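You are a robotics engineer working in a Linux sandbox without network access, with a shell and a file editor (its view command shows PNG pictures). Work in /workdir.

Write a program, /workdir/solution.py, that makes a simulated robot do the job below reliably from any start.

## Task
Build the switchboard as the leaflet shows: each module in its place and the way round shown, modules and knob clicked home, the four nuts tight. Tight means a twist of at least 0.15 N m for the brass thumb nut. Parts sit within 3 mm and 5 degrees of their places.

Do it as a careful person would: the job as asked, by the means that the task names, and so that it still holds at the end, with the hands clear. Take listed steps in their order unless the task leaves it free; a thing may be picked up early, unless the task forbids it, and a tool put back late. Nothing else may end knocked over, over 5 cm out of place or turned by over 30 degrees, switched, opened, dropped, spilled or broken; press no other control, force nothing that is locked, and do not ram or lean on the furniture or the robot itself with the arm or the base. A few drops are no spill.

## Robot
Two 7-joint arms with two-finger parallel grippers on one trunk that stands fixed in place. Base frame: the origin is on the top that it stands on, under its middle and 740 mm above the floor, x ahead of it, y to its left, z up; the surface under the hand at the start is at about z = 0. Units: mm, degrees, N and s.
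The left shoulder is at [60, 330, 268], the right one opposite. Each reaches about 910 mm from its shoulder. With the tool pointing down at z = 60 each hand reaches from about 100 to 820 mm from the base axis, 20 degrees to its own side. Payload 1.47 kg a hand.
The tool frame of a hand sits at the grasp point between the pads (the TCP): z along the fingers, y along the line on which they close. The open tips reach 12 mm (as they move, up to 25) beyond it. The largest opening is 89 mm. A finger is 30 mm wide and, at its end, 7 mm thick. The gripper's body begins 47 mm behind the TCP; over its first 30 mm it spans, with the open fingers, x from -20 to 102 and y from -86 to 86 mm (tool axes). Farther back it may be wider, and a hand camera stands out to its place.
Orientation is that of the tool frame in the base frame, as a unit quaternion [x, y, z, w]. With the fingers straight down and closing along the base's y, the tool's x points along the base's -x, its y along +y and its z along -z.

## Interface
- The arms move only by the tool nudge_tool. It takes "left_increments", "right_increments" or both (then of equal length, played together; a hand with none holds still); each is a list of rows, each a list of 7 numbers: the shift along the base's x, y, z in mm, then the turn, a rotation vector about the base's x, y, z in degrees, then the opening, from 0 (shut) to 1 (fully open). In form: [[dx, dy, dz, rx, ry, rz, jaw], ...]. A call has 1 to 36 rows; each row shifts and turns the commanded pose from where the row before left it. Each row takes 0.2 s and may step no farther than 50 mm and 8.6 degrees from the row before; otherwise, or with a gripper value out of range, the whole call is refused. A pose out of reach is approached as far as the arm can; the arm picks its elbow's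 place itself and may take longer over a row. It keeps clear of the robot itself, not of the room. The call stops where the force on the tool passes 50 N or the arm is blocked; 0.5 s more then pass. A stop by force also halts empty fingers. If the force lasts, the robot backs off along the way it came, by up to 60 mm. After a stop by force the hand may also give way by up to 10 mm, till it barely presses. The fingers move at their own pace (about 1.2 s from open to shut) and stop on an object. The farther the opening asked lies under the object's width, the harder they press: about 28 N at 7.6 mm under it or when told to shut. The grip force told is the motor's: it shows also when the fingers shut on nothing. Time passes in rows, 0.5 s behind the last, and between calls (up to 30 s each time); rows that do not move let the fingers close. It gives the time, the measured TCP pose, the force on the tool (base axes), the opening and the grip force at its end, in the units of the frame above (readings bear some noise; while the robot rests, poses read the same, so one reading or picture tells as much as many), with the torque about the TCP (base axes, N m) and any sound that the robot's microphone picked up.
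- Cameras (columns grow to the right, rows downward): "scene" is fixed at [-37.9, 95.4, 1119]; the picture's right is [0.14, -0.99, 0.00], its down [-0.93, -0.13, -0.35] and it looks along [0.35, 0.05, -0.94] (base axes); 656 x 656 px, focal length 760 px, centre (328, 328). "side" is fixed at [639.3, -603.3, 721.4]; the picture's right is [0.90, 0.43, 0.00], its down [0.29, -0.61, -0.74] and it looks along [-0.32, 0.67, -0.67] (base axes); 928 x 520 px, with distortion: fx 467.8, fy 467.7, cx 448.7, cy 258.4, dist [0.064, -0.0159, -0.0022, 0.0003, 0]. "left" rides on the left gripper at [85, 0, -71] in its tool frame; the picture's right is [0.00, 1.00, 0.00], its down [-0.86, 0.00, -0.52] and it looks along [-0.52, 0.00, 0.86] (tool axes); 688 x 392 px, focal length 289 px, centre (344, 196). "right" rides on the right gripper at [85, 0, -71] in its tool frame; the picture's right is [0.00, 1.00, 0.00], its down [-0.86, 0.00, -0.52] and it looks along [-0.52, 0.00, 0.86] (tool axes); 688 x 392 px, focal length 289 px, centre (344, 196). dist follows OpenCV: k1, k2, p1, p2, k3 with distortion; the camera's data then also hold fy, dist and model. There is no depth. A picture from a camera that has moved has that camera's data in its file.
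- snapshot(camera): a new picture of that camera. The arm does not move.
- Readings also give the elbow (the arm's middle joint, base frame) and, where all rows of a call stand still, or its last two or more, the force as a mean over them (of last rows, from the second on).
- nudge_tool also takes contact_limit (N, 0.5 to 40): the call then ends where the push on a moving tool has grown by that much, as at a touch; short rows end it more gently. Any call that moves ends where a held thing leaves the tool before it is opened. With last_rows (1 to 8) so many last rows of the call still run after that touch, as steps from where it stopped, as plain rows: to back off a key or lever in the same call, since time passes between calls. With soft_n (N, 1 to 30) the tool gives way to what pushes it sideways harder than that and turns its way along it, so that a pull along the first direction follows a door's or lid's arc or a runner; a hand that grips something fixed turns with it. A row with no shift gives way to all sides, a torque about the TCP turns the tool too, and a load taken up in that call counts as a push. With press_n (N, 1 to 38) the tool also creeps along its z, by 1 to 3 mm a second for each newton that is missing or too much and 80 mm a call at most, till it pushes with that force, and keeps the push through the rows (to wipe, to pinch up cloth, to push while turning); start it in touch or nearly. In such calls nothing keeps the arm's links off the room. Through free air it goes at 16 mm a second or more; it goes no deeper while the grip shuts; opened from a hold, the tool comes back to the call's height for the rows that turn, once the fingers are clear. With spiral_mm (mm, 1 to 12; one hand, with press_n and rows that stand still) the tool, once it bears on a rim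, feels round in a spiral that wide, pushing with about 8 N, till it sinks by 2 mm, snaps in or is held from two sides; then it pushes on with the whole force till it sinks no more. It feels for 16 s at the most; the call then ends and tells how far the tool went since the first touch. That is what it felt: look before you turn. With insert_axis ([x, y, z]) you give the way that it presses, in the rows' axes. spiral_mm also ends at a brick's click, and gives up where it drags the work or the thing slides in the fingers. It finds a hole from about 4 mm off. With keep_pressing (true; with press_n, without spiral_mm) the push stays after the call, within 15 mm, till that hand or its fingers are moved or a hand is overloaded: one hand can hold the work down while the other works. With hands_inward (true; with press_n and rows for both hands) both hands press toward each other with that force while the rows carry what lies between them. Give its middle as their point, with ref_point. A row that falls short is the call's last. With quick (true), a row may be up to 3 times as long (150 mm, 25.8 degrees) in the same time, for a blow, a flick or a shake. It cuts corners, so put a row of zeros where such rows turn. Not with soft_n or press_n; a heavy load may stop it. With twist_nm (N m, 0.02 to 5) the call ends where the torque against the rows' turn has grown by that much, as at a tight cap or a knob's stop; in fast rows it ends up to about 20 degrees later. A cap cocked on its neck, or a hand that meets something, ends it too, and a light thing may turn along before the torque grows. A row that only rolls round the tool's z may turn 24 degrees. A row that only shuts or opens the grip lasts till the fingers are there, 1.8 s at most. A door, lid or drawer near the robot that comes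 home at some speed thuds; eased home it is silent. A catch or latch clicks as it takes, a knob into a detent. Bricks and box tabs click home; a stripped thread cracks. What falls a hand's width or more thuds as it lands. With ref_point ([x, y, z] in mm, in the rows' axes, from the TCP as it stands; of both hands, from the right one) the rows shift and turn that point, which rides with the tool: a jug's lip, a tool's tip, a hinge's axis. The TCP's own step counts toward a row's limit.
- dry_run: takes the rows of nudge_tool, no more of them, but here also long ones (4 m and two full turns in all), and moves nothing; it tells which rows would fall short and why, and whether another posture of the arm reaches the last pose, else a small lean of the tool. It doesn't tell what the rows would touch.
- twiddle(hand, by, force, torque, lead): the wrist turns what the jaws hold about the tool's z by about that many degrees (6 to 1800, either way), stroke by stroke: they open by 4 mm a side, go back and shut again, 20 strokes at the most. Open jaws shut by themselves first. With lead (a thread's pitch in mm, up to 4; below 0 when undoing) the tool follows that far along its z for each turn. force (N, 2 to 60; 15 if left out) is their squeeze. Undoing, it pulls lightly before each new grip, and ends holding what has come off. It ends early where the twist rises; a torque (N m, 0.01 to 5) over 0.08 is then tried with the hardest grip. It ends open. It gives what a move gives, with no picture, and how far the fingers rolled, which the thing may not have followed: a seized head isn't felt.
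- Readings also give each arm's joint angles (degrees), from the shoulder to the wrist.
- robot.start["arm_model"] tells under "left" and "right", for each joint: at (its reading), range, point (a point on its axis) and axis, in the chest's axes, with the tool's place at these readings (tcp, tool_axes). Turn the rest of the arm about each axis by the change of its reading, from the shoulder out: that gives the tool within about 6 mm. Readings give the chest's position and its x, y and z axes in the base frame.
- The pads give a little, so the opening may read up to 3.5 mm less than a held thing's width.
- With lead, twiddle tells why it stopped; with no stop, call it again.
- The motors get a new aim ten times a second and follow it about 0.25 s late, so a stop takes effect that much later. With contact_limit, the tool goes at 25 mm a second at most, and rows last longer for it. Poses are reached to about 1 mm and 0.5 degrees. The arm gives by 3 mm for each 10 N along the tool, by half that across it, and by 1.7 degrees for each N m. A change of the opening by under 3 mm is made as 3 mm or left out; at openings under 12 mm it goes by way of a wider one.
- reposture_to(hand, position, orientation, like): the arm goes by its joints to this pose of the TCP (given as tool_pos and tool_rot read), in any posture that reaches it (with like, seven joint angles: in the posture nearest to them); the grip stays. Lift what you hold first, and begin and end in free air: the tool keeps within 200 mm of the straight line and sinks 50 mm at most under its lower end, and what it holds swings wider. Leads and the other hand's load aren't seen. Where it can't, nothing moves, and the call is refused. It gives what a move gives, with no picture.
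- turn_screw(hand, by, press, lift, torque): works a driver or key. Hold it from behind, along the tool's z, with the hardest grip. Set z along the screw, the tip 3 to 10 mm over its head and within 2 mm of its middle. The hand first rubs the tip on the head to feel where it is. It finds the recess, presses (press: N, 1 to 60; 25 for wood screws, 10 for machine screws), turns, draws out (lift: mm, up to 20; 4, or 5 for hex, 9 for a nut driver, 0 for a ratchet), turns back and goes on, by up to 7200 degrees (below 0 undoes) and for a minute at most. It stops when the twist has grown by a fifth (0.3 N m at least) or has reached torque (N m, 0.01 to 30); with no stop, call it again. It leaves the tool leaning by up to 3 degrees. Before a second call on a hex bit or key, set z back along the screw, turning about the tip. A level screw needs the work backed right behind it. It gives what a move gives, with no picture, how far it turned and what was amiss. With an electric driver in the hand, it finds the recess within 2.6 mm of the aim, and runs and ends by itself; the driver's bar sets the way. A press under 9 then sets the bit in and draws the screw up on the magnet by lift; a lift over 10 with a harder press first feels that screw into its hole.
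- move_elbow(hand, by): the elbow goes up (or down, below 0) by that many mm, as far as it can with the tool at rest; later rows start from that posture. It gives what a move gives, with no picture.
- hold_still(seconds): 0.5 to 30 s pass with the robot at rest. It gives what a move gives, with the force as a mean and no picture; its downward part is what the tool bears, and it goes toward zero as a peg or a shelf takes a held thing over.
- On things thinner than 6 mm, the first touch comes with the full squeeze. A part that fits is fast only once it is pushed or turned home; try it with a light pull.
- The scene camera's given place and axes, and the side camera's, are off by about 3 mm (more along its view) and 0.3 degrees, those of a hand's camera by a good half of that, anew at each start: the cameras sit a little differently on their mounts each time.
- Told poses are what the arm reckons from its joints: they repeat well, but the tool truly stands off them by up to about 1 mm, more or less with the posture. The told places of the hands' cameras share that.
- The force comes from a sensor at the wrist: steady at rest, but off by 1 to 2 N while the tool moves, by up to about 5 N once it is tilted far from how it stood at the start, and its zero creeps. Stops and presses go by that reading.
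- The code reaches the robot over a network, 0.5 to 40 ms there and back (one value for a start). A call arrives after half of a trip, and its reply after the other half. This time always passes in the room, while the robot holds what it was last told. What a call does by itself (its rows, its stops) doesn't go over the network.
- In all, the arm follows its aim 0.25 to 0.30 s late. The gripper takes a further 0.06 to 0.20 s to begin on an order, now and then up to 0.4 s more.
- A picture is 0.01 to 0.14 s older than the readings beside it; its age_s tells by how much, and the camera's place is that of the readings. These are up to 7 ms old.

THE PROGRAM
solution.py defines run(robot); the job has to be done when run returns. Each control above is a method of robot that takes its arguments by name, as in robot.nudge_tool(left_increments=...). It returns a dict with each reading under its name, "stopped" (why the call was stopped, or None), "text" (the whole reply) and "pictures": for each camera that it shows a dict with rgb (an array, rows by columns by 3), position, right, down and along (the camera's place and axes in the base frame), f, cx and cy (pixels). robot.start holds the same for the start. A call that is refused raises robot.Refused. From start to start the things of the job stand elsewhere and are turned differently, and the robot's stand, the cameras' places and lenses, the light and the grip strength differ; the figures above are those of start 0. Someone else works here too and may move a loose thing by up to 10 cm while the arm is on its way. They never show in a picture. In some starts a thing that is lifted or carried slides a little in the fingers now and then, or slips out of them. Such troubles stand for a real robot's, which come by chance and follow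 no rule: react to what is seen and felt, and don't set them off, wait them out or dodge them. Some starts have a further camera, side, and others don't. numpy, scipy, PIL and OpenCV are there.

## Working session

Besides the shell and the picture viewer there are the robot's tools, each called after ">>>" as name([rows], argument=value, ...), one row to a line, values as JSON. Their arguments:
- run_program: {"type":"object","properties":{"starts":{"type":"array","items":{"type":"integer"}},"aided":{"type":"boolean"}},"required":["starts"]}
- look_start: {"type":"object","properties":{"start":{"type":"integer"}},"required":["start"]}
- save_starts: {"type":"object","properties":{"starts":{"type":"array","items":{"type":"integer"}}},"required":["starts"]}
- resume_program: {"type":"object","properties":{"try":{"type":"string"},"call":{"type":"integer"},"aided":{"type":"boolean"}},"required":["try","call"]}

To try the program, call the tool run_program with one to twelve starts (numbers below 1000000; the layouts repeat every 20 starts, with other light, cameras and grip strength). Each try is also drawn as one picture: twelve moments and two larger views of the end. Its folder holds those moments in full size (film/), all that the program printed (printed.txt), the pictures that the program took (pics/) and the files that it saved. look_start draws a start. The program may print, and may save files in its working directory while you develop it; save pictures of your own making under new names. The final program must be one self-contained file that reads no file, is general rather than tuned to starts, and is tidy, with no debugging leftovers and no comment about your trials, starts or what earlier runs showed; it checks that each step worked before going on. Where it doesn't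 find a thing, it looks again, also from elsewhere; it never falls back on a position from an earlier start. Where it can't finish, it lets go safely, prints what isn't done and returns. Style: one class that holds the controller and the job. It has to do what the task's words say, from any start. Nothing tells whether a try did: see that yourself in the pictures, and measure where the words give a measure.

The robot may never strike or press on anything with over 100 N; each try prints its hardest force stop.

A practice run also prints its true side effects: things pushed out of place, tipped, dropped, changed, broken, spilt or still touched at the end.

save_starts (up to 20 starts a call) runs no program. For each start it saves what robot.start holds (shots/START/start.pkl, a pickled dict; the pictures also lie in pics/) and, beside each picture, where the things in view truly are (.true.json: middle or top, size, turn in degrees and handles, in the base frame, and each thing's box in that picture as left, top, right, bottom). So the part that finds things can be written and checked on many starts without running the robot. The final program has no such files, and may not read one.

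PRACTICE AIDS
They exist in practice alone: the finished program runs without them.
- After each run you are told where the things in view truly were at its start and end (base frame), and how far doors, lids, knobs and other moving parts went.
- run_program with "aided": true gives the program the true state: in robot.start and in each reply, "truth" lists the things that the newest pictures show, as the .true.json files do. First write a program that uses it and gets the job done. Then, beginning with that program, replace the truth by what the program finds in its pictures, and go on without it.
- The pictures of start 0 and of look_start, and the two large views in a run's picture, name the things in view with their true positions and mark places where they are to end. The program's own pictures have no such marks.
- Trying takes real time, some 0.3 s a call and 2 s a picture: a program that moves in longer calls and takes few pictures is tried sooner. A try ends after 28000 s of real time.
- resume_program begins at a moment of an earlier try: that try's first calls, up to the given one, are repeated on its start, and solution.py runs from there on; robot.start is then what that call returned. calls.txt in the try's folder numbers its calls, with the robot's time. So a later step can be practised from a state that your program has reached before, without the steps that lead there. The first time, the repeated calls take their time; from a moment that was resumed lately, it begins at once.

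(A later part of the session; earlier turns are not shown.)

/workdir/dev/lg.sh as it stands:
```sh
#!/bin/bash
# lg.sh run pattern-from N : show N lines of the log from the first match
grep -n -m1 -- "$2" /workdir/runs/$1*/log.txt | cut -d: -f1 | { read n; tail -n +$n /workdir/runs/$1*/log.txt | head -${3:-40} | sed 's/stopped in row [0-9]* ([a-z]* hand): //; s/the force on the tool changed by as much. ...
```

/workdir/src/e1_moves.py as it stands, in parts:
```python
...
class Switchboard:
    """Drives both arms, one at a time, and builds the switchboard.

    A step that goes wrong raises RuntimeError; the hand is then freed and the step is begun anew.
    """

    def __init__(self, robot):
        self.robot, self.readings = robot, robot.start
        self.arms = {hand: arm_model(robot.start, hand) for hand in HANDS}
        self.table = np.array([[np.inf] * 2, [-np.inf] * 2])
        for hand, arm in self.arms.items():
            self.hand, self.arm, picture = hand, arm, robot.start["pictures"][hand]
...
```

>>> run_program(starts=[0,1,3,4,7,9,11,13], aided=true)

```text
start 0: the program ran to its end; ended at 1305 s after 972 calls; force stops 3, the hardest at 65 N; side effects: none; picture: runs/023_start0/film.png
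truly, at the start (base frame, mm): wooden back box middle [269.0, 241.0, 33.0], turned -86.0 degrees; module grid middle [284.0, 526.0, 17.0], turned -95.0 degrees; cover plate middle [245.0, -85.0, 17.0], turned -109.0 degrees; rocker switch module middle [437.0, 503.0, 11.0], turned 84.0 degrees; five-pin socket module middle [426.0, 401.0, 14.0], turned 101.0 degrees; trip breaker module middle [431.0, 566.0, 11.0], turned -67.0 degrees; rocker switch module middle [499.0, 390.0, 11.0], turned 60.0 degrees; five-pin socket module middle [511.0, 509.0, 14.0], turned -101.0 degrees; rocker switch module middle [428.0, 643.0, 11.0], turned -146.0 degrees; rocker switch module middle [461.0, 284.0, 11.0], turned -127.0 degrees; fan regulator module middle [590.0, -103.0, 19.0], turned -49.0 degrees; pilot lamp module middle [536.0, -204.0, 11.0], turned -99.0 degrees; rocker switch module middle [428.0, -121.0, 11.0], turned 82.0 degrees; charging socket module middle [419.0, -215.0, 14.0], turned 113.0 degrees; rocker switch module middle [536.0, -289.0, 11.0], turned -98.0 degrees; regulator knob middle [449.0, -4.0, 8.0], turned -150.0 degrees
truly, at the end (base frame, mm): wooden back box middle [310.0, 223.0, 33.0], turned -113.0 degrees; module grid middle [311.0, 224.0, 43.0], turned 67.0 degrees; cover plate middle [311.0, 224.0, 49.0], turned -113.0 degrees; rocker switch module middle [314.0, 137.0, 44.0], turned 67.0 degrees; five-pin socket module middle [327.0, 168.0, 42.0], turned 67.0 degrees; trip breaker module middle [246.0, 166.0, 46.0], turned 67.0 degrees; rocker switch module middle [376.0, 282.0, 44.0], turned 67.0 degrees; five-pin socket module middle [363.0, 251.0, 42.0], turned 67.0 degrees; rocker switch module middle [308.0, 311.0, 44.0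], turned 67.0 degrees; rocker switch module middle [264.0, 207.0, 44.0], turned 67.0 degrees; fan regulator module middle [277.0, 238.0, 47.0], turned 67.0 degrees; pilot lamp module middle [255.0, 187.0, 44.0], turned -113.0 degrees; rocker switch module middle [291.0, 269.0, 44.0], turned 67.0 degrees; charging socket module middle [345.0, 209.0, 42.0], turned 67.0 degrees; rocker switch module middle [299.0, 290.0, 44.0], turned 67.0 degrees; regulator knob middle [277.0, 238.0, 64.0], turned -55.0 degrees
Trying again: the rocker didn't go into its place.
Trying again: the rocker slipped out of the fingers.
Trying again: the nut slipped out of the fingers.
Trying again: the board wasn't seen where it stood.
Trying again: the nut slipped out of the fingers.
Trying again: the nut wasn't seen where it lay.
Trying again: the fingers didn't close on the nut.
Trying again: the fingers didn't close on the nut.
Trying again: the fingers didn't close on the nut.
Trying again: the fingers didn't close on the nut.
Trying again: the nut wasn't seen where it lay.
Trying again: the fingers didn't close on the nut.
Trying again: the fingers didn't close on the nut.
Trying again: the fingers didn't close on the nut.
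Trying again: the nut wasn't seen where it lay.
Trying again: the nut wasn't seen where it lay.
Trying again: the board wasn't seen where it stood.
Trying again: the board wasn't seen where it stood.
Trying again: the board wasn't seen where it stood.
Trying again: the board wasn't seen where it stood.
Trying again: the board wasn't seen where it stood.
Trying again: the board wasn't seen where it stood.
Not done: the nut and the parts after it aren't fitted.

start 1: the program ran to its end; ended at 2324 s after 1223 calls; force stops 1, the hardest at 50 N; side effects: none; picture: runs/023_start1/film.png
truly, at the start (base frame, mm): wooden back box middle [263.0, 217.0, 33.0], turned -6.0 degrees; module grid middle [246.0, 484.0, 17.0], turned -101.0 degrees; cover plate middle [281.0, -107.0, 17.0], turned -76.0 degrees; rocker switch module middle [450.0, 287.0, 11.0], turned -73.0 degrees; five-pin socket module middle [486.0, 429.0, 14.0], turned -134.0 degrees; trip breaker module middle [501.0, 559.0, 11.0], turned 57.0 degrees; rocker switch module middle [420.0, 688.0, 11.0], turned 115.0 degrees; five-pin socket module middle [314.0, 750.0, 14.0], turned 133.0 degrees; rocker switch module middle [421.0, 599.0, 11.0], turned 159.0 degrees; rocker switch module middle [488.0, 214.0, 11.0], turned 169.0 degrees; fan regulator module middle [500.0, 21.0, 19.0], turned -71.0 degrees; pilot lamp module middle [497.0, 133.0, 11.0], turned 8.0 degrees; rocker switch module middle [547.0, -157.0, 11.0], turned -104.0 degrees; charging socket module middle [450.0, -202.0, 14.0], turned 164.0 degrees; rocker switch module middle [581.0, -16.0, 11.0], turned 42.0 degrees; regulator knob middle [473.0, 347.0, 8.0], turned 117.0 degrees
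truly, at the end (base frame, mm): wooden back box middle [351.0, 187.0, 33.0], turned 39.0 degrees; module grid middle [351.0, 187.0, 43.0], turned -141.0 degrees; cover plate middle [351.0, 187.0, 48.0], turned 39.0 degrees; rocker switch module middle [401.0, 180.0, 44.0], turned -141.0 degrees; five-pin socket module middle [363.0, 244.0, 42.0], turned -141.0 degrees; trip breaker module middle [435.0, 208.0, 46.0], turned -141.0 degrees; rocker switch module middle [389.0, 266.0, 44.0], turned -141.0 degrees; five-pin socket module middle [293.0, 188.0, 42.0], turned -141.0 degrees; rocker switch module middle [313.0, 109.0, 44.0], turned -141.0 degrees; rocker switch module middle [267.0, 166.0, 44.0], turned -141.0 degrees; fan regulator module middle [374.0, 158.0, 47.0], turned 39.0 degrees; pilot lamp module middle [418.0, 194.0, 45.0], turned 39.0 degrees; rocker switch module middle [331.0, 123.0, 44.0], turned -141.0 degrees; charging socket module middle [328.0, 216.0, 42.0], turned 39.0 degrees; rocker switch module middle [348.0, 137.0, 44.0], turned -141.0 degrees; regulator knob middle [374.0, 158.0, 64.0], turned -15.0 degrees
Trying again: the nut slipped out of the fingers.
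Trying again: the board wasn't seen where it stood.
Trying again: the board wasn't seen where it stood.
Trying again: the board wasn't seen where it stood.
Trying again: the charger lies otherwise than it seemed.
Trying again: the charger lies otherwise than it seemed.
Trying again: the fan lies otherwise than it seemed.
Trying again: the fan slipped out of the fingers.
Trying again: the fan wasn't seen where it lay.
Trying again: the fan lies otherwise than it seemed.
Trying again: the socket slipped out of the fingers.
Trying again: the fingers didn't close on the lamp.
Trying again: the lamp wasn't seen where it lay.
Trying again: the board wasn't seen where it stood.
Trying again: the board wasn't seen where it stood.
Trying again: the board wasn't seen where it stood.
Trying again: the nut slipped out of the fingers.
Trying again: the nut wasn't seen where it lay.
Trying again: there is no way to take the nut to its place.
Trying again: there is no way to take the nut to its place.
Trying again: there is no way to take the nut to its place.
Trying again: there is no way to take the nut to its place.
Trying again: there is no way to take the nut to its place.
Trying again: there is no way to take the nut to its place.
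Trying again: there is no way to take the nut to its place.
Trying again: there is no way to take the nut to its place.
Trying again: there is no way to take the nut to its place.
Trying again: there is no way to take the nut to its place.
Trying again: there is no way to take the nut to its place.
Trying again: there is no way to take the nut to its place.
Trying again: there is no way to take the nut to its place.
Trying again: there is no way to take the nut to its place.
Trying again: there is no way to take the nut to its place.
Trying again: there is no way to take the nut to its place.
Trying again: there is no way to take the nut to its place.
Trying again: there is no way to take the nut to its place.
Trying again: there is no way to take the nut to its place.
Trying again: there is no way to take the nut to its place.
Not done: the nut and the parts after it aren't fitted.

start 3: the program ran to its end; ended at 1097 s after 841 calls; force stops 1, the hardest at 67 N; side effects: none; picture: runs/023_start3/film.png
truly, at the start (base frame, mm): wooden back box middle [211.0, -76.0, 33.0], turned 138.0 degrees; module grid middle [266.0, 250.0, 17.0], turned -84.0 degrees; cover plate middle [221.0, -379.0, 17.0], turned -90.0 degrees; rocker switch module middle [447.0, -56.0, 11.0], turned 144.0 degrees; five-pin socket module middle [448.0, 114.0, 14.0], turned 149.0 degrees; trip breaker module middle [433.0, 209.0, 11.0], turned 85.0 degrees; rocker switch module middle [383.0, 472.0, 11.0], turned 123.0 degrees; five-pin socket module middle [568.0, 301.0, 14.0], turned 136.0 degrees; rocker switch module middle [521.0, 389.0, 11.0], turned 114.0 degrees; rocker switch module middle [410.0, -201.0, 11.0], turned 5.0 degrees; fan regulator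 module middle [371.0, -393.0, 19.0], turned 104.0 degrees; pilot lamp module middle [542.0, -362.0, 11.0], turned -54.0 degrees; rocker switch module middle [482.0, -440.0, 11.0], turned 83.0 degrees; charging socket module middle [445.0, -367.0, 14.0], turned -125.0 degrees; rocker switch module middle [450.0, -606.0, 11.0], turned 23.0 degrees; regulator knob middle [561.0, 207.0, 8.0], turned 133.0 degrees
truly, at the end (base frame, mm): wooden back box middle [268.0, -75.0, 33.0], turned 165.0 degrees; module grid middle [269.0, -74.0, 43.0], turned 165.0 degrees; cover plate middle [212.0, -381.0, 17.0], turned -99.0 degrees; rocker switch module middle [292.0, -119.0, 44.0], turned 165.0 degrees; five-pin socket module middle [322.0, -50.0, 42.0], turned 165.0 degrees; trip breaker module middle [336.0, -130.0, 46.0], turned 165.0 degrees; rocker switch module middle [183.0, -91.0, 44.0], turned 165.0 degrees; five-pin socket module middle [235.0, -27.0, 42.0], turned 165.0 degrees; rocker switch module middle [205.0, -96.0, 44.0], turned 165.0 degrees; rocker switch module middle [202.0, -18.0, 44.0], turned 165.0 degrees; fan regulator module middle [259.0, -110.0, 47.0], turned -15.0 degrees; pilot lamp module middle [314.0, -124.0, 44.0], turned 165.0 degrees; rocker switch module middle [354.0, -58.0, 44.0], turned 165.0 degrees; charging socket module middle [278.0, -39.0, 42.0], turned -15.0 degrees; rocker switch module middle [227.0, -102.0, 44.0], turned 166.0 degrees; regulator knob middle [259.0, -110.0, 64.0], turned 134.0 degrees
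Trying again: the fan lies otherwise than it seemed.
Trying again: the rocker slipped out of the fingers.
Trying again: the cover doesn't sit in the fingers as it should.
Trying again: the cover doesn't sit in the fingers as it should.
Trying again: the cover doesn't sit in the fingers as it should.
Trying again: the cover doesn't sit in the fingers as it should.
Trying again: the cover doesn't sit in the fingers as it should.
Trying again: the cover doesn't sit in the fingers as it should.
Trying again: the cover slipped out of the fingers.
Trying again: the cover doesn't sit in the fingers as it should.
Trying again: the cover doesn't sit in the fingers as it should.
Trying again: the cover doesn't sit in the fingers as it should.
Trying again: the cover doesn't sit in the fingers as it should.
Trying again: there is no way to take the cover to its place.
Trying again: there is no way to take the cover to its place.
Trying again: there is no way to take the cover to its place.
Trying again: there is no way to take the cover to its place.
Trying again: there is no way to take the cover to its place.
Trying again: there is no way to take the cover to its place.
Trying again: there is no way to take the cover to its place.
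Trying again: there is no way to take the cover to its place.
Trying again: there is no way to take the cover to its place.
Not done: the cover and the parts after it aren't fitted.

start 4: the program ran to its end; ended at 2121 s after 996 calls; force stops 0; side effects: none; picture: runs/023_start4/film.png
truly, at the start (base frame, mm): wooden back box middle [246.0, -66.0, 33.0], turned 79.0 degrees; module grid middle [283.0, 216.0, 17.0], turned -91.0 degrees; cover plate middle [253.0, -430.0, 17.0], turned -85.0 degrees; rocker switch module middle [489.0, 292.0, 11.0], turned 167.0 degrees; five-pin socket module middle [461.0, -124.0, 14.0], turned 125.0 degrees; trip breaker module middle [441.0, 400.0, 11.0], turned -70.0 degrees; rocker switch module middle [502.0, 173.0, 11.0], turned 117.0 degrees; five-pin socket module middle [633.0, 212.0, 14.0], turned 57.0 degrees; rocker switch module middle [440.0, 145.0, 11.0], turned 13.0 degrees; rocker switch module middle [491.0, -226.0, 11.0], turned -113.0 degrees; fan regulator module middle [416.0, -262.0, 19.0], turned -110.0 degrees; pilot lamp module middle [401.0, -354.0, 11.0], turned -176.0 degrees; rocker switch module middle [433.0, -600.0, 11.0], turned 66.0 degrees; charging socket module middle [395.0, -470.0, 14.0], turned -116.0 degrees; rocker switch module middle [474.0, -417.0, 11.0], turned -84.0 degrees; regulator knob middle [460.0, 51.0, 8.0], turned -179.0 degrees
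truly, at the end (base frame, mm): wooden back box middle [281.0, -63.0, 33.0], turned 96.0 degrees; module grid middle [282.0, -63.0, 43.0], turned 96.0 degrees; cover plate middle [282.0, -63.0, 48.0], turned -84.0 degrees; rocker switch module middle [236.0, 11.0, 44.0], turned 96.0 degrees; five-pin socket module middle [323.0, -104.0, 42.0], turned 96.0 degrees; trip breaker module middle [253.0, -145.0, 46.0], turned 96.0 degrees; rocker switch module middle [239.0, -11.0, 44.0], turned 96.0 degrees; five-pin socket module middle [314.0, -14.0, 42.0], turned 96.0 degrees; rocker switch module middle [242.0, -33.0, 44.0], turned 96.0 degrees; rocker switch module middle [248.0, -100.0, 44.0], turned 96.0 degrees; fan regulator module middle [245.0, -67.0, 47.0], turned 96.0 degrees; pilot lamp module middle [250.0, -123.0, 44.0], turned -84.0 degrees; rocker switch module middle [310.0, 19.0, 44.0], turned 95.0 degrees; charging socket module middle [318.0, -59.0, 42.0], turned 96.0 degrees; rocker switch module middle [326.0, -138.0, 44.0], turned 96.0 degrees; regulator knob middle [245.0, -67.0, 64.0], turned -62.0 degrees
Trying again: the board wasn't seen where it stood.
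Trying again: the board wasn't seen where it stood.
Trying again: the board wasn't seen where it stood.
Trying again: the board wasn't seen where it stood.
Trying again: the board wasn't seen where it stood.
Trying again: the board wasn't seen where it stood.
Trying again: the board wasn't seen where it stood.
The switchboard is built.

start 7: the program ran to its end; ended at 1123 s after 778 calls; force stops 0; side effects: none; picture: runs/023_start7/film.png
truly, at the start (base frame, mm): wooden back box middle [208.0, 112.0, 33.0], turned 60.0 degrees; module grid middle [249.0, 432.0, 17.0], turned -75.0 degrees; cover plate middle [273.0, -208.0, 17.0], turned -80.0 degrees; rocker switch module middle [447.0, 293.0, 11.0], turned 44.0 degrees; five-pin socket module middle [577.0, 447.0, 14.0], turned -98.0 degrees; trip breaker module middle [562.0, 551.0, 11.0], turned 63.0 degrees; rocker switch module middle [522.0, 296.0, 11.0], turned -6.0 degrees; five-pin socket module middle [411.0, 444.0, 14.0], turned 15.0 degrees; rocker switch module middle [450.0, 370.0, 11.0], turned -177.0 degrees; rocker switch module middle [416.0, 45.0, 11.0], turned -120.0 degrees; fan regulator module middle [443.0, -254.0, 19.0], turned -24.0 degrees; pilot lamp module middle [539.0, -208.0, 11.0], turned -42.0 degrees; rocker switch module middle [428.0, -177.0, 11.0], turned 61.0 degrees; charging socket module middle [464.0, -77.0, 14.0], turned -52.0 degrees; rocker switch module middle [534.0, -285.0, 11.0], turned 163.0 degrees; regulator knob middle [377.0, 212.0, 8.0], turned -97.0 degrees
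truly, at the end (base frame, mm): wooden back box middle [294.0, 27.0, 46.0], turned 76.0 degrees; module grid middle [292.0, 27.0, 56.0], turned 76.0 degrees; cover plate middle [276.0, -203.0, 17.0], turned -75.0 degrees; rocker switch module middle [447.0, 293.0, 11.0], turned 44.0 degrees; five-pin socket module middle [339.0, 62.0, 57.0], turned 76.0 degrees; trip breaker module middle [237.0, -41.0, 59.0], turned 76.0 degrees; rocker switch module middle [522.0, 296.0, 11.0], turned -6.0 degrees; five-pin socket module middle [318.0, -25.0, 62.0], turned 76.0 degrees; rocker switch module middle [248.0, 3.0, 55.0], turned 76.0 degrees; rocker switch module middle [266.0, 218.0, 22.0], turned 7.0 degrees; fan regulator module middle [256.0, 36.0, 56.0], turned -104.0 degrees; pilot lamp module middle [243.0, -19.0, 58.0], turned 76.0 degrees; rocker switch module middle [265.0, 68.0, 52.0], turned 75.0 degrees; charging socket module middle [328.0, 18.0, 59.0], turned -104.0 degrees; rocker switch module middle [535.0, -188.0, 16.0], turned -62.0 degrees; regulator knob middle [477.0, 136.0, 8.0], turned 94.0 degrees
Trying again: the board wasn't seen where it stood.
Trying again: the board wasn't seen where it stood.
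Trying again: the board wasn't seen where it stood.
Trying again: the board wasn't seen where it stood.
Trying again: the board wasn't seen where it stood.
Trying again: the board wasn't seen where it stood.
Trying again: the board wasn't seen where it stood.
Trying again: the board wasn't seen where it stood.
Trying again: the board wasn't seen where it stood.
Trying again: the board wasn't seen where it stood.
Trying again: the board wasn't seen where it stood.
Trying again: the board wasn't seen where it stood.
Trying again: the board wasn't seen where it stood.
Trying again: the board wasn't seen where it stood.
Trying again: the board wasn't seen where it stood.
Trying again: the board wasn't seen where it stood.
Trying again: the board wasn't seen where it stood.
Trying again: the board wasn't seen where it stood.
Trying again: the board wasn't seen where it stood.
Not done: a rocker didn't click home; the rocker and the parts after it aren't fitted.

start 9: the program ran to its end; ended at 1833 s after 1090 calls; force stops 0; side effects: none; picture: runs/023_start9/film.png
truly, at the start (base frame, mm): wooden back box middle [230.0, 12.0, 33.0], turned 56.0 degrees; module grid middle [274.0, 348.0, 17.0], turned -93.0 degrees; cover plate middle [278.0, -289.0, 17.0], turned -90.0 degrees; rocker switch module middle [471.0, -199.0, 11.0], turned 15.0 degrees; five-pin socket module middle [492.0, 97.0, 14.0], turned 85.0 degrees; trip breaker module middle [557.0, 395.0, 11.0], turned -20.0 degrees; rocker switch module middle [496.0, 288.0, 11.0], turned 172.0 degrees; five-pin socket module middle [450.0, 534.0, 14.0], turned 8.0 degrees; rocker switch module middle [516.0, 199.0, 11.0], turned -51.0 degrees; rocker switch module middle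 [536.0, -224.0, 11.0], turned -48.0 degrees; fan regulator module middle [428.0, -127.0, 19.0], turned -46.0 degrees; pilot lamp module middle [478.0, 13.0, 11.0], turned 75.0 degrees; rocker switch module middle [509.0, -401.0, 11.0], turned 145.0 degrees; charging socket module middle [494.0, -496.0, 14.0], turned 74.0 degrees; rocker switch module middle [311.0, -504.0, 11.0], turned -172.0 degrees; regulator knob middle [407.0, 308.0, 8.0], turned -89.0 degrees
truly, at the end (base frame, mm): wooden back box middle [242.0, 4.0, 33.0], turned 77.0 degrees; module grid middle [242.0, 3.0, 43.0], turned -103.0 degrees; cover plate middle [242.0, 4.0, 48.0], turned 77.0 degrees; rocker switch module middle [271.0, -38.0, 44.0], turned -103.0 degrees; five-pin socket module middle [216.0, 55.0, 42.0], turned -103.0 degrees; trip breaker module middle [296.0, 71.0, 46.0], turned -103.0 degrees; rocker switch module middle [188.0, -65.0, 44.0], turned -103.0 degrees; five-pin socket module middle [196.0, -32.0, 42.0], turned -103.0 degrees; rocker switch module middle [286.0, 28.0, 44.0], turned -103.0 degrees; rocker switch module middle [266.0, -60.0, 44.0], turned -103.0 degrees; fan regulator module middle [278.0, -5.0, 47.0], turned -103.0 degrees; pilot lamp module middle [291.0, 49.0, 44.0], turned 77.0 degrees; rocker switch module middle [260.0, -82.0, 44.0], turned -103.0 degrees; charging socket module middle [206.0, 11.0, 42.0], turned -103.0 degrees; rocker switch module middle [224.0, 88.0, 44.0], turned -103.0 degrees; regulator knob middle [278.0, -5.0, 64.0], turned -120.0 degrees
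Trying again: the cover wasn't seen where it lay.
Trying again: the board wasn't seen where it stood.
Trying again: the board wasn't seen where it stood.
Trying again: the board wasn't seen where it stood.
Trying again: the board wasn't seen where it stood.
Trying again: the board wasn't seen where it stood.
Trying again: the board wasn't seen where it stood.
Trying again: the board wasn't seen where it stood.
Trying again: the board wasn't seen where it stood.
Trying again: the board wasn't seen where it stood.
Trying again: the board wasn't seen where it stood.
Trying again: the board wasn't seen where it stood.
Trying again: the board wasn't seen where it stood.
Trying again: the board wasn't seen where it stood.
Trying again: the board wasn't seen where it stood.
Trying again: the board wasn't seen where it stood.
Trying again: the board wasn't seen where it stood.
Trying again: the board wasn't seen where it stood.
Trying again: the board wasn't seen where it stood.
Trying again: the board wasn't seen where it stood.
Trying again: the board wasn't seen where it stood.
Trying again: the board wasn't seen where it stood.
Not done: the cover doesn't lie flat; the nut and the parts after it aren't fitted.

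start 11: the program ran to its end; ended at 1932 s after 998 calls; force stops 1, the hardest at 50 N; side effects: none; picture: runs/023_start11/film.png
truly, at the start (base frame, mm): wooden back box middle [307.0, 207.0, 33.0], turned -83.0 degrees; module grid middle [263.0, 502.0, 17.0], turned -84.0 degrees; cover plate middle [282.0, -85.0, 17.0], turned -82.0 degrees; rocker switch module middle [498.0, 397.0, 11.0], turned 123.0 degrees; five-pin socket module middle [567.0, 573.0, 14.0], turned -15.0 degrees; trip breaker module middle [461.0, 466.0, 11.0], turned -11.0 degrees; rocker switch module middle [460.0, 688.0, 11.0], turned -80.0 degrees; five-pin socket module middle [542.0, 654.0, 14.0], turned 17.0 degrees; rocker switch module middle [278.0, 720.0, 11.0], turned -36.0 degrees; rocker switch module middle [597.0, -38.0, 11.0], turned -6.0 degrees; fan regulator module middle [487.0, 138.0, 19.0], turned -69.0 degrees; pilot lamp module middle [634.0, -143.0, 11.0], turned 48.0 degrees; rocker switch module middle [423.0, -135.0, 11.0], turned -93.0 degrees; charging socket module middle [446.0, -207.0, 14.0], turned -167.0 degrees; rocker switch module middle [519.0, -153.0, 11.0], turned 6.0 degrees; regulator knob middle [511.0, 212.0, 8.0], turned 100.0 degrees
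truly, at the end (base frame, mm): wooden back box middle [328.0, 209.0, 33.0], turned -102.0 degrees; module grid middle [329.0, 209.0, 43.0], turned 78.0 degrees; cover plate middle [329.0, 209.0, 48.0], turned -102.0 degrees; rocker switch module middle [300.0, 249.0, 44.0], turned 78.0 degrees; five-pin socket module middle [356.0, 157.0, 42.0], turned 78.0 degrees; trip breaker module middle [276.0, 139.0, 46.0], turned 78.0 degrees; rocker switch module middle [348.0, 124.0, 44.0], turned 78.0 degrees; five-pin socket module middle [374.0, 245.0, 42.0], turned 78.0 degrees; rocker switch module middle [381.0, 278.0, 44.0], turned 78.0 degrees; rocker switch module middle [308.0, 294.0, 44.0], turned 78.0 degrees; fan regulator module middle [292.0, 217.0, 47.0], turned -102.0 degrees; pilot lamp module middle [281.0, 162.0, 44.0], turned 78.0 degrees; rocker switch module middle [304.0, 272.0, 44.0], turned 78.0 degrees; charging socket module middle [365.0, 201.0, 42.0], turned -102.0 degrees; rocker switch module middle [285.0, 184.0, 44.0], turned 78.0 degrees; regulator knob middle [292.0, 217.0, 64.0], turned -156.0 degrees
Trying again: the board wasn't seen where it stood.
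Trying again: the board wasn't seen where it stood.
Trying again: the board wasn't seen where it stood.
Trying again: the board wasn't seen where it stood.
Trying again: the board wasn't seen where it stood.
Trying again: the socket lies otherwise than it seemed.
Trying again: the rocker didn't go into its place.
The switchboard is built.

start 13: the program ran to its end; ended at 1373 s after 982 calls; force stops 1, the hardest at 50 N; side effects: none; picture: runs/023_start13/film.png
truly, at the start (base frame, mm): wooden back box middle [267.0, 240.0, 33.0], turned -90.0 degrees; module grid middle [214.0, 530.0, 17.0], turned -67.0 degrees; cover plate middle [267.0, -60.0, 17.0], turned -75.0 degrees; rocker switch module middle [513.0, 297.0, 16.0], turned -77.0 degrees; five-pin socket module middle [416.0, 248.0, 14.0], turned -61.0 degrees; trip breaker module middle [444.0, 667.0, 11.0], turned 42.0 degrees; rocker switch module middle [566.0, 515.0, 11.0], turned 161.0 degrees; five-pin socket module middle [497.0, 751.0, 14.0], turned -161.0 degrees; rocker switch module middle [475.0, 588.0, 11.0], turned -63.0 degrees; rocker switch module middle [440.0, 71.0, 11.0], turned -169.0 degrees; fan regulator module middle [503.0, 108.0, 19.0], turned -89.0 degrees; pilot lamp module middle [472.0, -8.0, 11.0], turned -108.0 degrees; rocker switch module middle [498.0, -109.0, 11.0], turned -56.0 degrees; charging socket module middle [616.0, -104.0, 14.0], turned -1.0 degrees; rocker switch module middle [472.0, -234.0, 11.0], turned -29.0 degrees; regulator knob middle [465.0, 348.0, 8.0], turned 177.0 degrees
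truly, at the end (base frame, mm): wooden back box middle [314.0, 239.0, 33.0], turned -108.0 degrees; module grid middle [315.0, 239.0, 43.0], turned 72.0 degrees; cover plate middle [315.0, 239.0, 49.0], turned -108.0 degrees; rocker switch module middle [270.0, 219.0, 44.0], turned 72.0 degrees; five-pin socket module middle [336.0, 185.0, 42.0], turned 72.0 degrees; trip breaker module middle [256.0, 176.0, 46.0], turned 72.0 degrees; rocker switch module middle [374.0, 303.0, 44.0], turned 72.0 degrees; five-pin socket module middle [364.0, 271.0, 42.0], turned 72.0 degrees; rocker switch module middle [326.0, 153.0, 44.0], turned 72.0 degrees; rocker switch module middle [290.0, 283.0, 44.0], turned 72.0 degrees; fan regulator module middle [280.0, 251.0, 47.0], turned 72.0 degrees; pilot lamp module middle [263.0, 197.0, 44.0], turned -108.0 degrees; rocker switch module middle [297.0, 304.0, 44.0], turned 72.0 degrees; charging socket module middle [350.0, 228.0, 42.0], turned -108.0 degrees; rocker switch module middle [304.0, 326.0, 44.0], turned 72.0 degrees; regulator knob middle [280.0, 251.0, 64.0], turned 141.0 degrees
Trying again: the board wasn't seen where it stood.
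Trying again: the board wasn't seen where it stood.
Trying again: the board wasn't seen where it stood.
Trying again: the board wasn't seen where it stood.
Trying again: the board wasn't seen where it stood.
Trying again: the board wasn't seen where it stood.
Trying again: the board wasn't seen where it stood.
Trying again: the board wasn't seen where it stood.
Trying again: the board wasn't seen where it stood.
Trying again: the board wasn't seen where it stood.
Trying again: the board wasn't seen where it stood.
Trying again: the board wasn't seen where it stood.
Trying again: the board wasn't seen where it stood.
Trying again: the board wasn't seen where it stood.
Trying again: the board wasn't seen where it stood.
Trying again: the board wasn't seen where it stood.
Trying again: the board wasn't seen where it stood.
Trying again: the board wasn't seen where it stood.
Trying again: the board wasn't seen where it stood.
Trying again: the board wasn't seen where it stood.
Not done: the nut and the parts after it aren't fitted.
```

```bash
cd /workdir
cp -r src /tmp/src_v3; for s in 0 1 3 4 7 9 11 13; do echo "== $s"; grep -E "^STEP|SETBACK" runs/023_start$s/log.txt | awk '/^STEP/{st=$2" "$3" @"$6} /SETBACK/{print st, $0}' | sed 's/SETBACK//; s/RuntimeError//' | awk '{k=$0; sub(/@[0-9]+/,"",k); if(k!=p)print; p=k}' | cut -c1-100 | head -14; done; tail -n1 runs/023_start*/log.txt | grep END
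```

```text
== 0
9 rocker @451  ("the rocker didn't go into its place")
10 rocker @523  ('the rocker slipped out of the fingers')
15 nut @786  ('the nut slipped out of the fingers')
15 nut @794  ("the board wasn't seen where it stood")
15 nut @813  ('the nut slipped out of the fingers')
15 nut @819  ("the nut wasn't seen where it lay")
15 nut @824  ("the fingers didn't close on the nut")
15 nut @854  ("the nut wasn't seen where it lay")
15 nut @856  ("the fingers didn't close on the nut")
15 nut @879  ("the nut wasn't seen where it lay")
15 nut @885  ("the board wasn't seen where it stood")
== 1
0 grid @62  ('the nut slipped out of the fingers')
0 grid @83  ("the board wasn't seen where it stood")
1 charger @143  ('the charger lies otherwise than it seemed')
2 fan @222  ('the fan lies otherwise than it seemed')
2 fan @225  ('the fan slipped out of the fingers')
2 fan @232  ("the fan wasn't seen where it lay")
2 fan @237  ('the fan lies otherwise than it seemed')
4 socket @306  ('the socket slipped out of the fingers')
5 lamp @377  ("the fingers didn't close on the lamp")
5 lamp @385  ("the lamp wasn't seen where it lay")
16 nut @906  ("the board wasn't seen where it stood")
16 nut @950  ('the nut slipped out of the fingers')
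16 nut @1083  ("the nut wasn't seen where it lay")
17 nut @1222  ('there is no way to take the nut to its place')
== 3
2 fan @98  ('the fan lies otherwise than it seemed')
8 rocker @333  ('the rocker slipped out of the fingers')
14 cover @681  ("the cover doesn't sit in the fingers as it should")
14 cover @767  ('the cover slipped out of the fingers')
14 cover @773  ("the cover doesn't sit in the fingers as it should")
14 cover @839  ('there is no way to take the cover to its place')
== 4
0 grid @60  ("the board wasn't seen where it stood")
== 7
10 rocker @511  ("the board wasn't seen where it stood")
== 9
14 cover @613  ("the cover wasn't seen where it lay")
16 nut @714  ("the board wasn't seen where it stood")
17 nut @808  ("the board wasn't seen where it stood")
== 11
0 grid @61  ("the board wasn't seen where it stood")
4 socket @229  ('the socket lies otherwise than it seemed')
9 rocker @478  ("the rocker didn't go into its place")
== 13
15 nut @699  ("the board wasn't seen where it stood")
END ["the nut and the parts after it aren't fitted"] cpu 90.279705967
END ["the nut and the parts after it aren't fitted"] cpu 561.856904842
END [] cpu 69.537450056
END ["the nut and the parts after it aren't fitted"] cpu 67.133957945
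END ["the cover and the parts after it aren't fitted"] cpu 87.124873657
END [] cpu 66.222095005
END ["a rocker didn't click home", "the rocker and the parts after it aren't fitted"] cpu 117.825373191
END ["the cover doesn't lie flat", "the nut and the parts after it aren't fitted"] cpu 105.043169462
```

View /workdir/runs/023_start4/film.png

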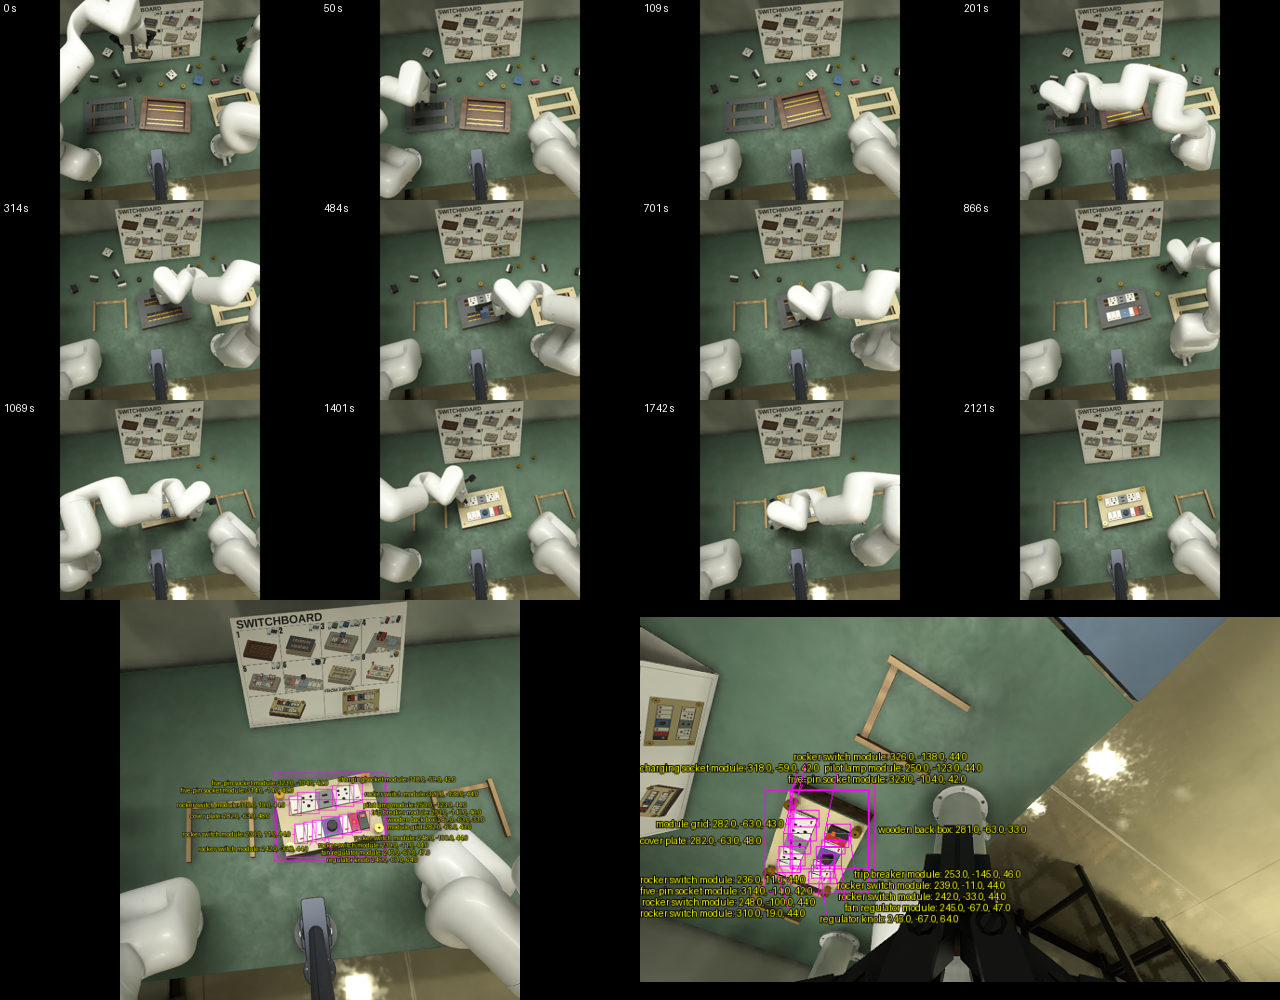

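```bash
cd /workdir; for s in 0 1 3 4 7 9 11 13; do ls -l --time-style=full-iso runs/023_start$s/log.txt runs/023_start$s/film.png | awk '{printf "%s ", $7}' | cut -c1-8,19-27; ls -lt --time-style=full-iso runs/023_start$s/pics | awk 'NR==2{printf "%s ", $7} END{print $7, NR}'; done; ls runs/023_start4 | head; ls runs/023_start4/pics | head -5
```

```text
00:00:00 10:22:43
00:00:00.000000000 00:00:00.000000000 225
00:00:00 10:47:54
00:00:00.000000000 00:00:00.000000000 455
00:00:00 10:18:26
00:00:00.000000000 00:00:00.000000000 195
00:00:00 10:51:30
00:00:00.000000000 00:00:00.000000000 185
00:00:00 10:15:59
00:00:00.000000000 00:00:00.000000000 205
00:00:00 10:45:04
00:00:00.000000000 00:00:00.000000000 267
00:00:00 10:48:43
00:00:00.000000000 00:00:00.000000000 195
00:00:00 10:23:50
00:00:00.000000000 00:00:00.000000000 225
calls.txt
film
film.png
log.txt
pics
printed.txt
solution.py
state_104.pkl
state_118.pkl
state_132.pkl
000_left.json
000_left.png
000_right.json
000_right.png
000_scene.json
```

```bash
cd /workdir; dev/lg.sh 023_start4 'STEP 0 grid after call 60' 32 170
```

```text
STEP 0 grid after call 60 cpu 23
  move right cost 1.10 fit from 282 215 35 -91 -0 0 to 281 -58 61 97 -0 0
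  #61 109s repos l 305.1 376.3 450.1 -169.1 0.3 0.1 F 0.0 -0.1 0.2 T 0.02 0.00 -0.01 w 31.6 g 0.1
  #62 111s nudge r 209.7 -530.2 450.2 127.0 0.1 0.1 F 0.4 0.2 0.1 T -0.03 0.05 0.00 w 50.8 g 0.0
  #63 114s repos r 281.7 215.7 115.4 -90.8 -0.2 -0.1 F 0.4 0.3 0.5 T -0.01 0.04 0.01 w 50.8 g 0.2
  #64 snapshot
    grid at 281.8 213.6 14.0 -90.8 -0.0 0.0 q 0.53 m 0.87 from 192 err -1.2 -2.4 0.0 yaw 0.2 tilt 0
  #65 115s nudge r 281.8 213.6 75.2 -90.8 -0.0 -0.2 F 0.4 0.1 0.3 T 0.00 0.04 -0.01 w 50.8 g 0.0
  #66 117s nudge r 282.2 213.7 35.3 -90.8 0.1 -0.1 F 0.6 0.1 0.1 T -0.02 0.09 0.00 w 50.8 g 0.0 {'contact_limit': 6}
  #67 119s nudge r 282.3 213.7 35.4 -90.8 0.2 -0.0 F 0.4 -0.2 1.3 T -0.27 -0.02 0.00 w 34.9 g 27.1
  #68 120s nudge r 281.6 213.5 115.8 -90.8 0.2 -0.0 F 0.2 0.2 -1.7 T -0.03 0.03 0.01 w 34.9 g 27.0
  #69 124s repos r 280.6 -58.0 110.3 97.0 0.1 0.1 F 0.4 0.5 -2.1 T -0.08 0.08 0.00 w 34.9 g 27.1
  #70 snapshot
    grip 1.8 0.8 0.2 0.0 0.0 0.0 part z 1.8 0.8 21.5 err -1.0 -0.9 -0.2 yaw -0.0 tilt 0
SETBACK RuntimeError("the board wasn't seen where it stood")
  #71 128s repos r 281.3 212.0 114.9 -91.0 -0.1 -0.2 F 0.9 -0.1 -2.2 T 0.01 0.13 0.00 w 34.9 g 27.5
  #72 130s nudge r 280.7 211.9 65.4 -91.0 -0.1 -0.2 F 0.6 0.2 -2.2 T -0.03 0.08 0.02 w 34.9 g 27.7
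  #73 132s nudge r 280.8 212.0 35.6 -91.0 0.1 -0.1 F 0.6 0.5 -1.5 T 0.05 0.11 -0.02 w 34.9 g 27.1 {'contact_limit': 3} TOUCH
  #74 133s nudge r 280.8 211.9 35.7 -91.0 -0.0 -0.2 F 0.6 0.3 -2.0 T -0.04 0.10 0.00 w 34.9 g 27.2
  #75 134s nudge r 280.8 211.9 35.7 -91.0 -0.0 -0.2 F 0.7 0.3 0.1 T -0.04 0.10 0.01 w 51.2 g 0.1
  #76 136s nudge r 281.0 211.8 115.0 -91.0 -0.0 -0.2 F 0.2 0.3 -0.4 T -0.06 0.04 0.01 w 51.2 g 0.0
STEP 0 grid after call 76 cpu 24
  move right cost 1.00 fit from 282 214 35 -91 -0 0 to 281 -58 61 97 -0 0
  #77 136s nudge r 281.7 213.9 115.3 -90.5 -0.1 -0.1 F 0.6 0.1 -0.1 T 0.00 0.09 0.00 w 51.2 g 0.1
  #78 snapshot
    grid at 279.9 212.0 14.0 -91.1 -0.0 0.0 q 0.55 m 0.87 from 192 err -1.1 -3.0 0.0 yaw -0.1 tilt 0
  #79 138s nudge r 280.6 212.2 75.4 -91.0 0.2 -0.0 F 0.5 0.0 0.1 T 0.00 0.07 0.01 w 51.2 g 0.0
  #80 140s nudge r 280.4 211.8 34.1 -91.0 0.1 -0.1 F 0.5 0.3 -0.2 T -0.05 0.09 0.00 w 51.2 g 0.0 {'contact_limit': 6}
  #81 141s nudge r 280.4 211.8 34.9 -91.0 0.2 -0.0 F 0.4 -0.2 2.0 T -0.40 0.26 0.05 w 34.9 g 28.0
  #82 143s nudge r 280.2 211.6 114.8 -91.0 -0.0 -0.2 F 0.6 0.0 -2.5 T 0.00 0.09 0.00 w 34.9 g 28.0
  #83 146s repos r 280.6 -58.2 111.2 97.3 0.1 -0.1 F 0.9 0.1 -2.7 T 0.00 0.14 0.00 w 34.9 g 28.0
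  #84 snapshot
```

```bash
cd /workdir; cat dev/t13.py | head -20; cat runs/023_start4/pics/005_*.json | head -30; head -5 runs/023_start4/calls.txt; ls runs/023_start4/pics | sed -n 1,24p | tr '\n' ' '; grep -c snapshot runs/023_start4/log.txt
```

```text
from sol import *
import json
from PIL import Image
def load(f):
    d=json.load(open(f[:-4]+'.json')); d['rgb']=np.array(Image.open(f).convert('RGB')); return d
if __name__=='__main__':
    hue=mat_colour(make_view(load('/workdir/runs/018_start3/pics/000_left.png'),np.eye(4))) if os.path.exists('/workdir/runs/018_start3/pics/000_left.json') else None
    v=make_view(load('/workdir/runs/018_start3/pics/187_left.png'),small_move([0,0,0,0,0,0])); f=colour_features(v)
    for (x,y) in [(383,240),(393,235),(450,250),(440,250),(450,124),(500,230)]: print(v.rgb[y,x],f[y,x]-[*hue,f[200,400,2]])
    T=pose((347,1,28),-137.9,0,180)
    for p in [(652,343),(671,357)]: print(apply(inverse(T),on_level(v,np.array([p]),28)))
    im=v.rgb[290:390,600:688].astype(np.uint8); cv2.imwrite('/workdir/pics/a.png',cv2.resize(im[:,:,::-1],None,fx=6,fy=6,interpolation=cv2.INTER_CUBIC))
1 4.0 s reposture_to
2 7.7 s reposture_to
3 7.7 s snapshot
4 9.3 s reposture_to
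5 9.4 s snapshot
000_left.json 000_left.png 000_right.json 000_right.png 000_scene.json 000_scene.png 000_side.json 000_side.png 004_left.json 004_left.png 006_left.json 006_left.png 008_left.json 008_left.png 011_left.json 011_left.png 014_right.json 014_right.png 017_right.json 017_right.png 019_right.json 019_right.png 022_right.json 022_right.png 88cat: 'runs/023_start4/pics/005_*.json': No such file or directory
```

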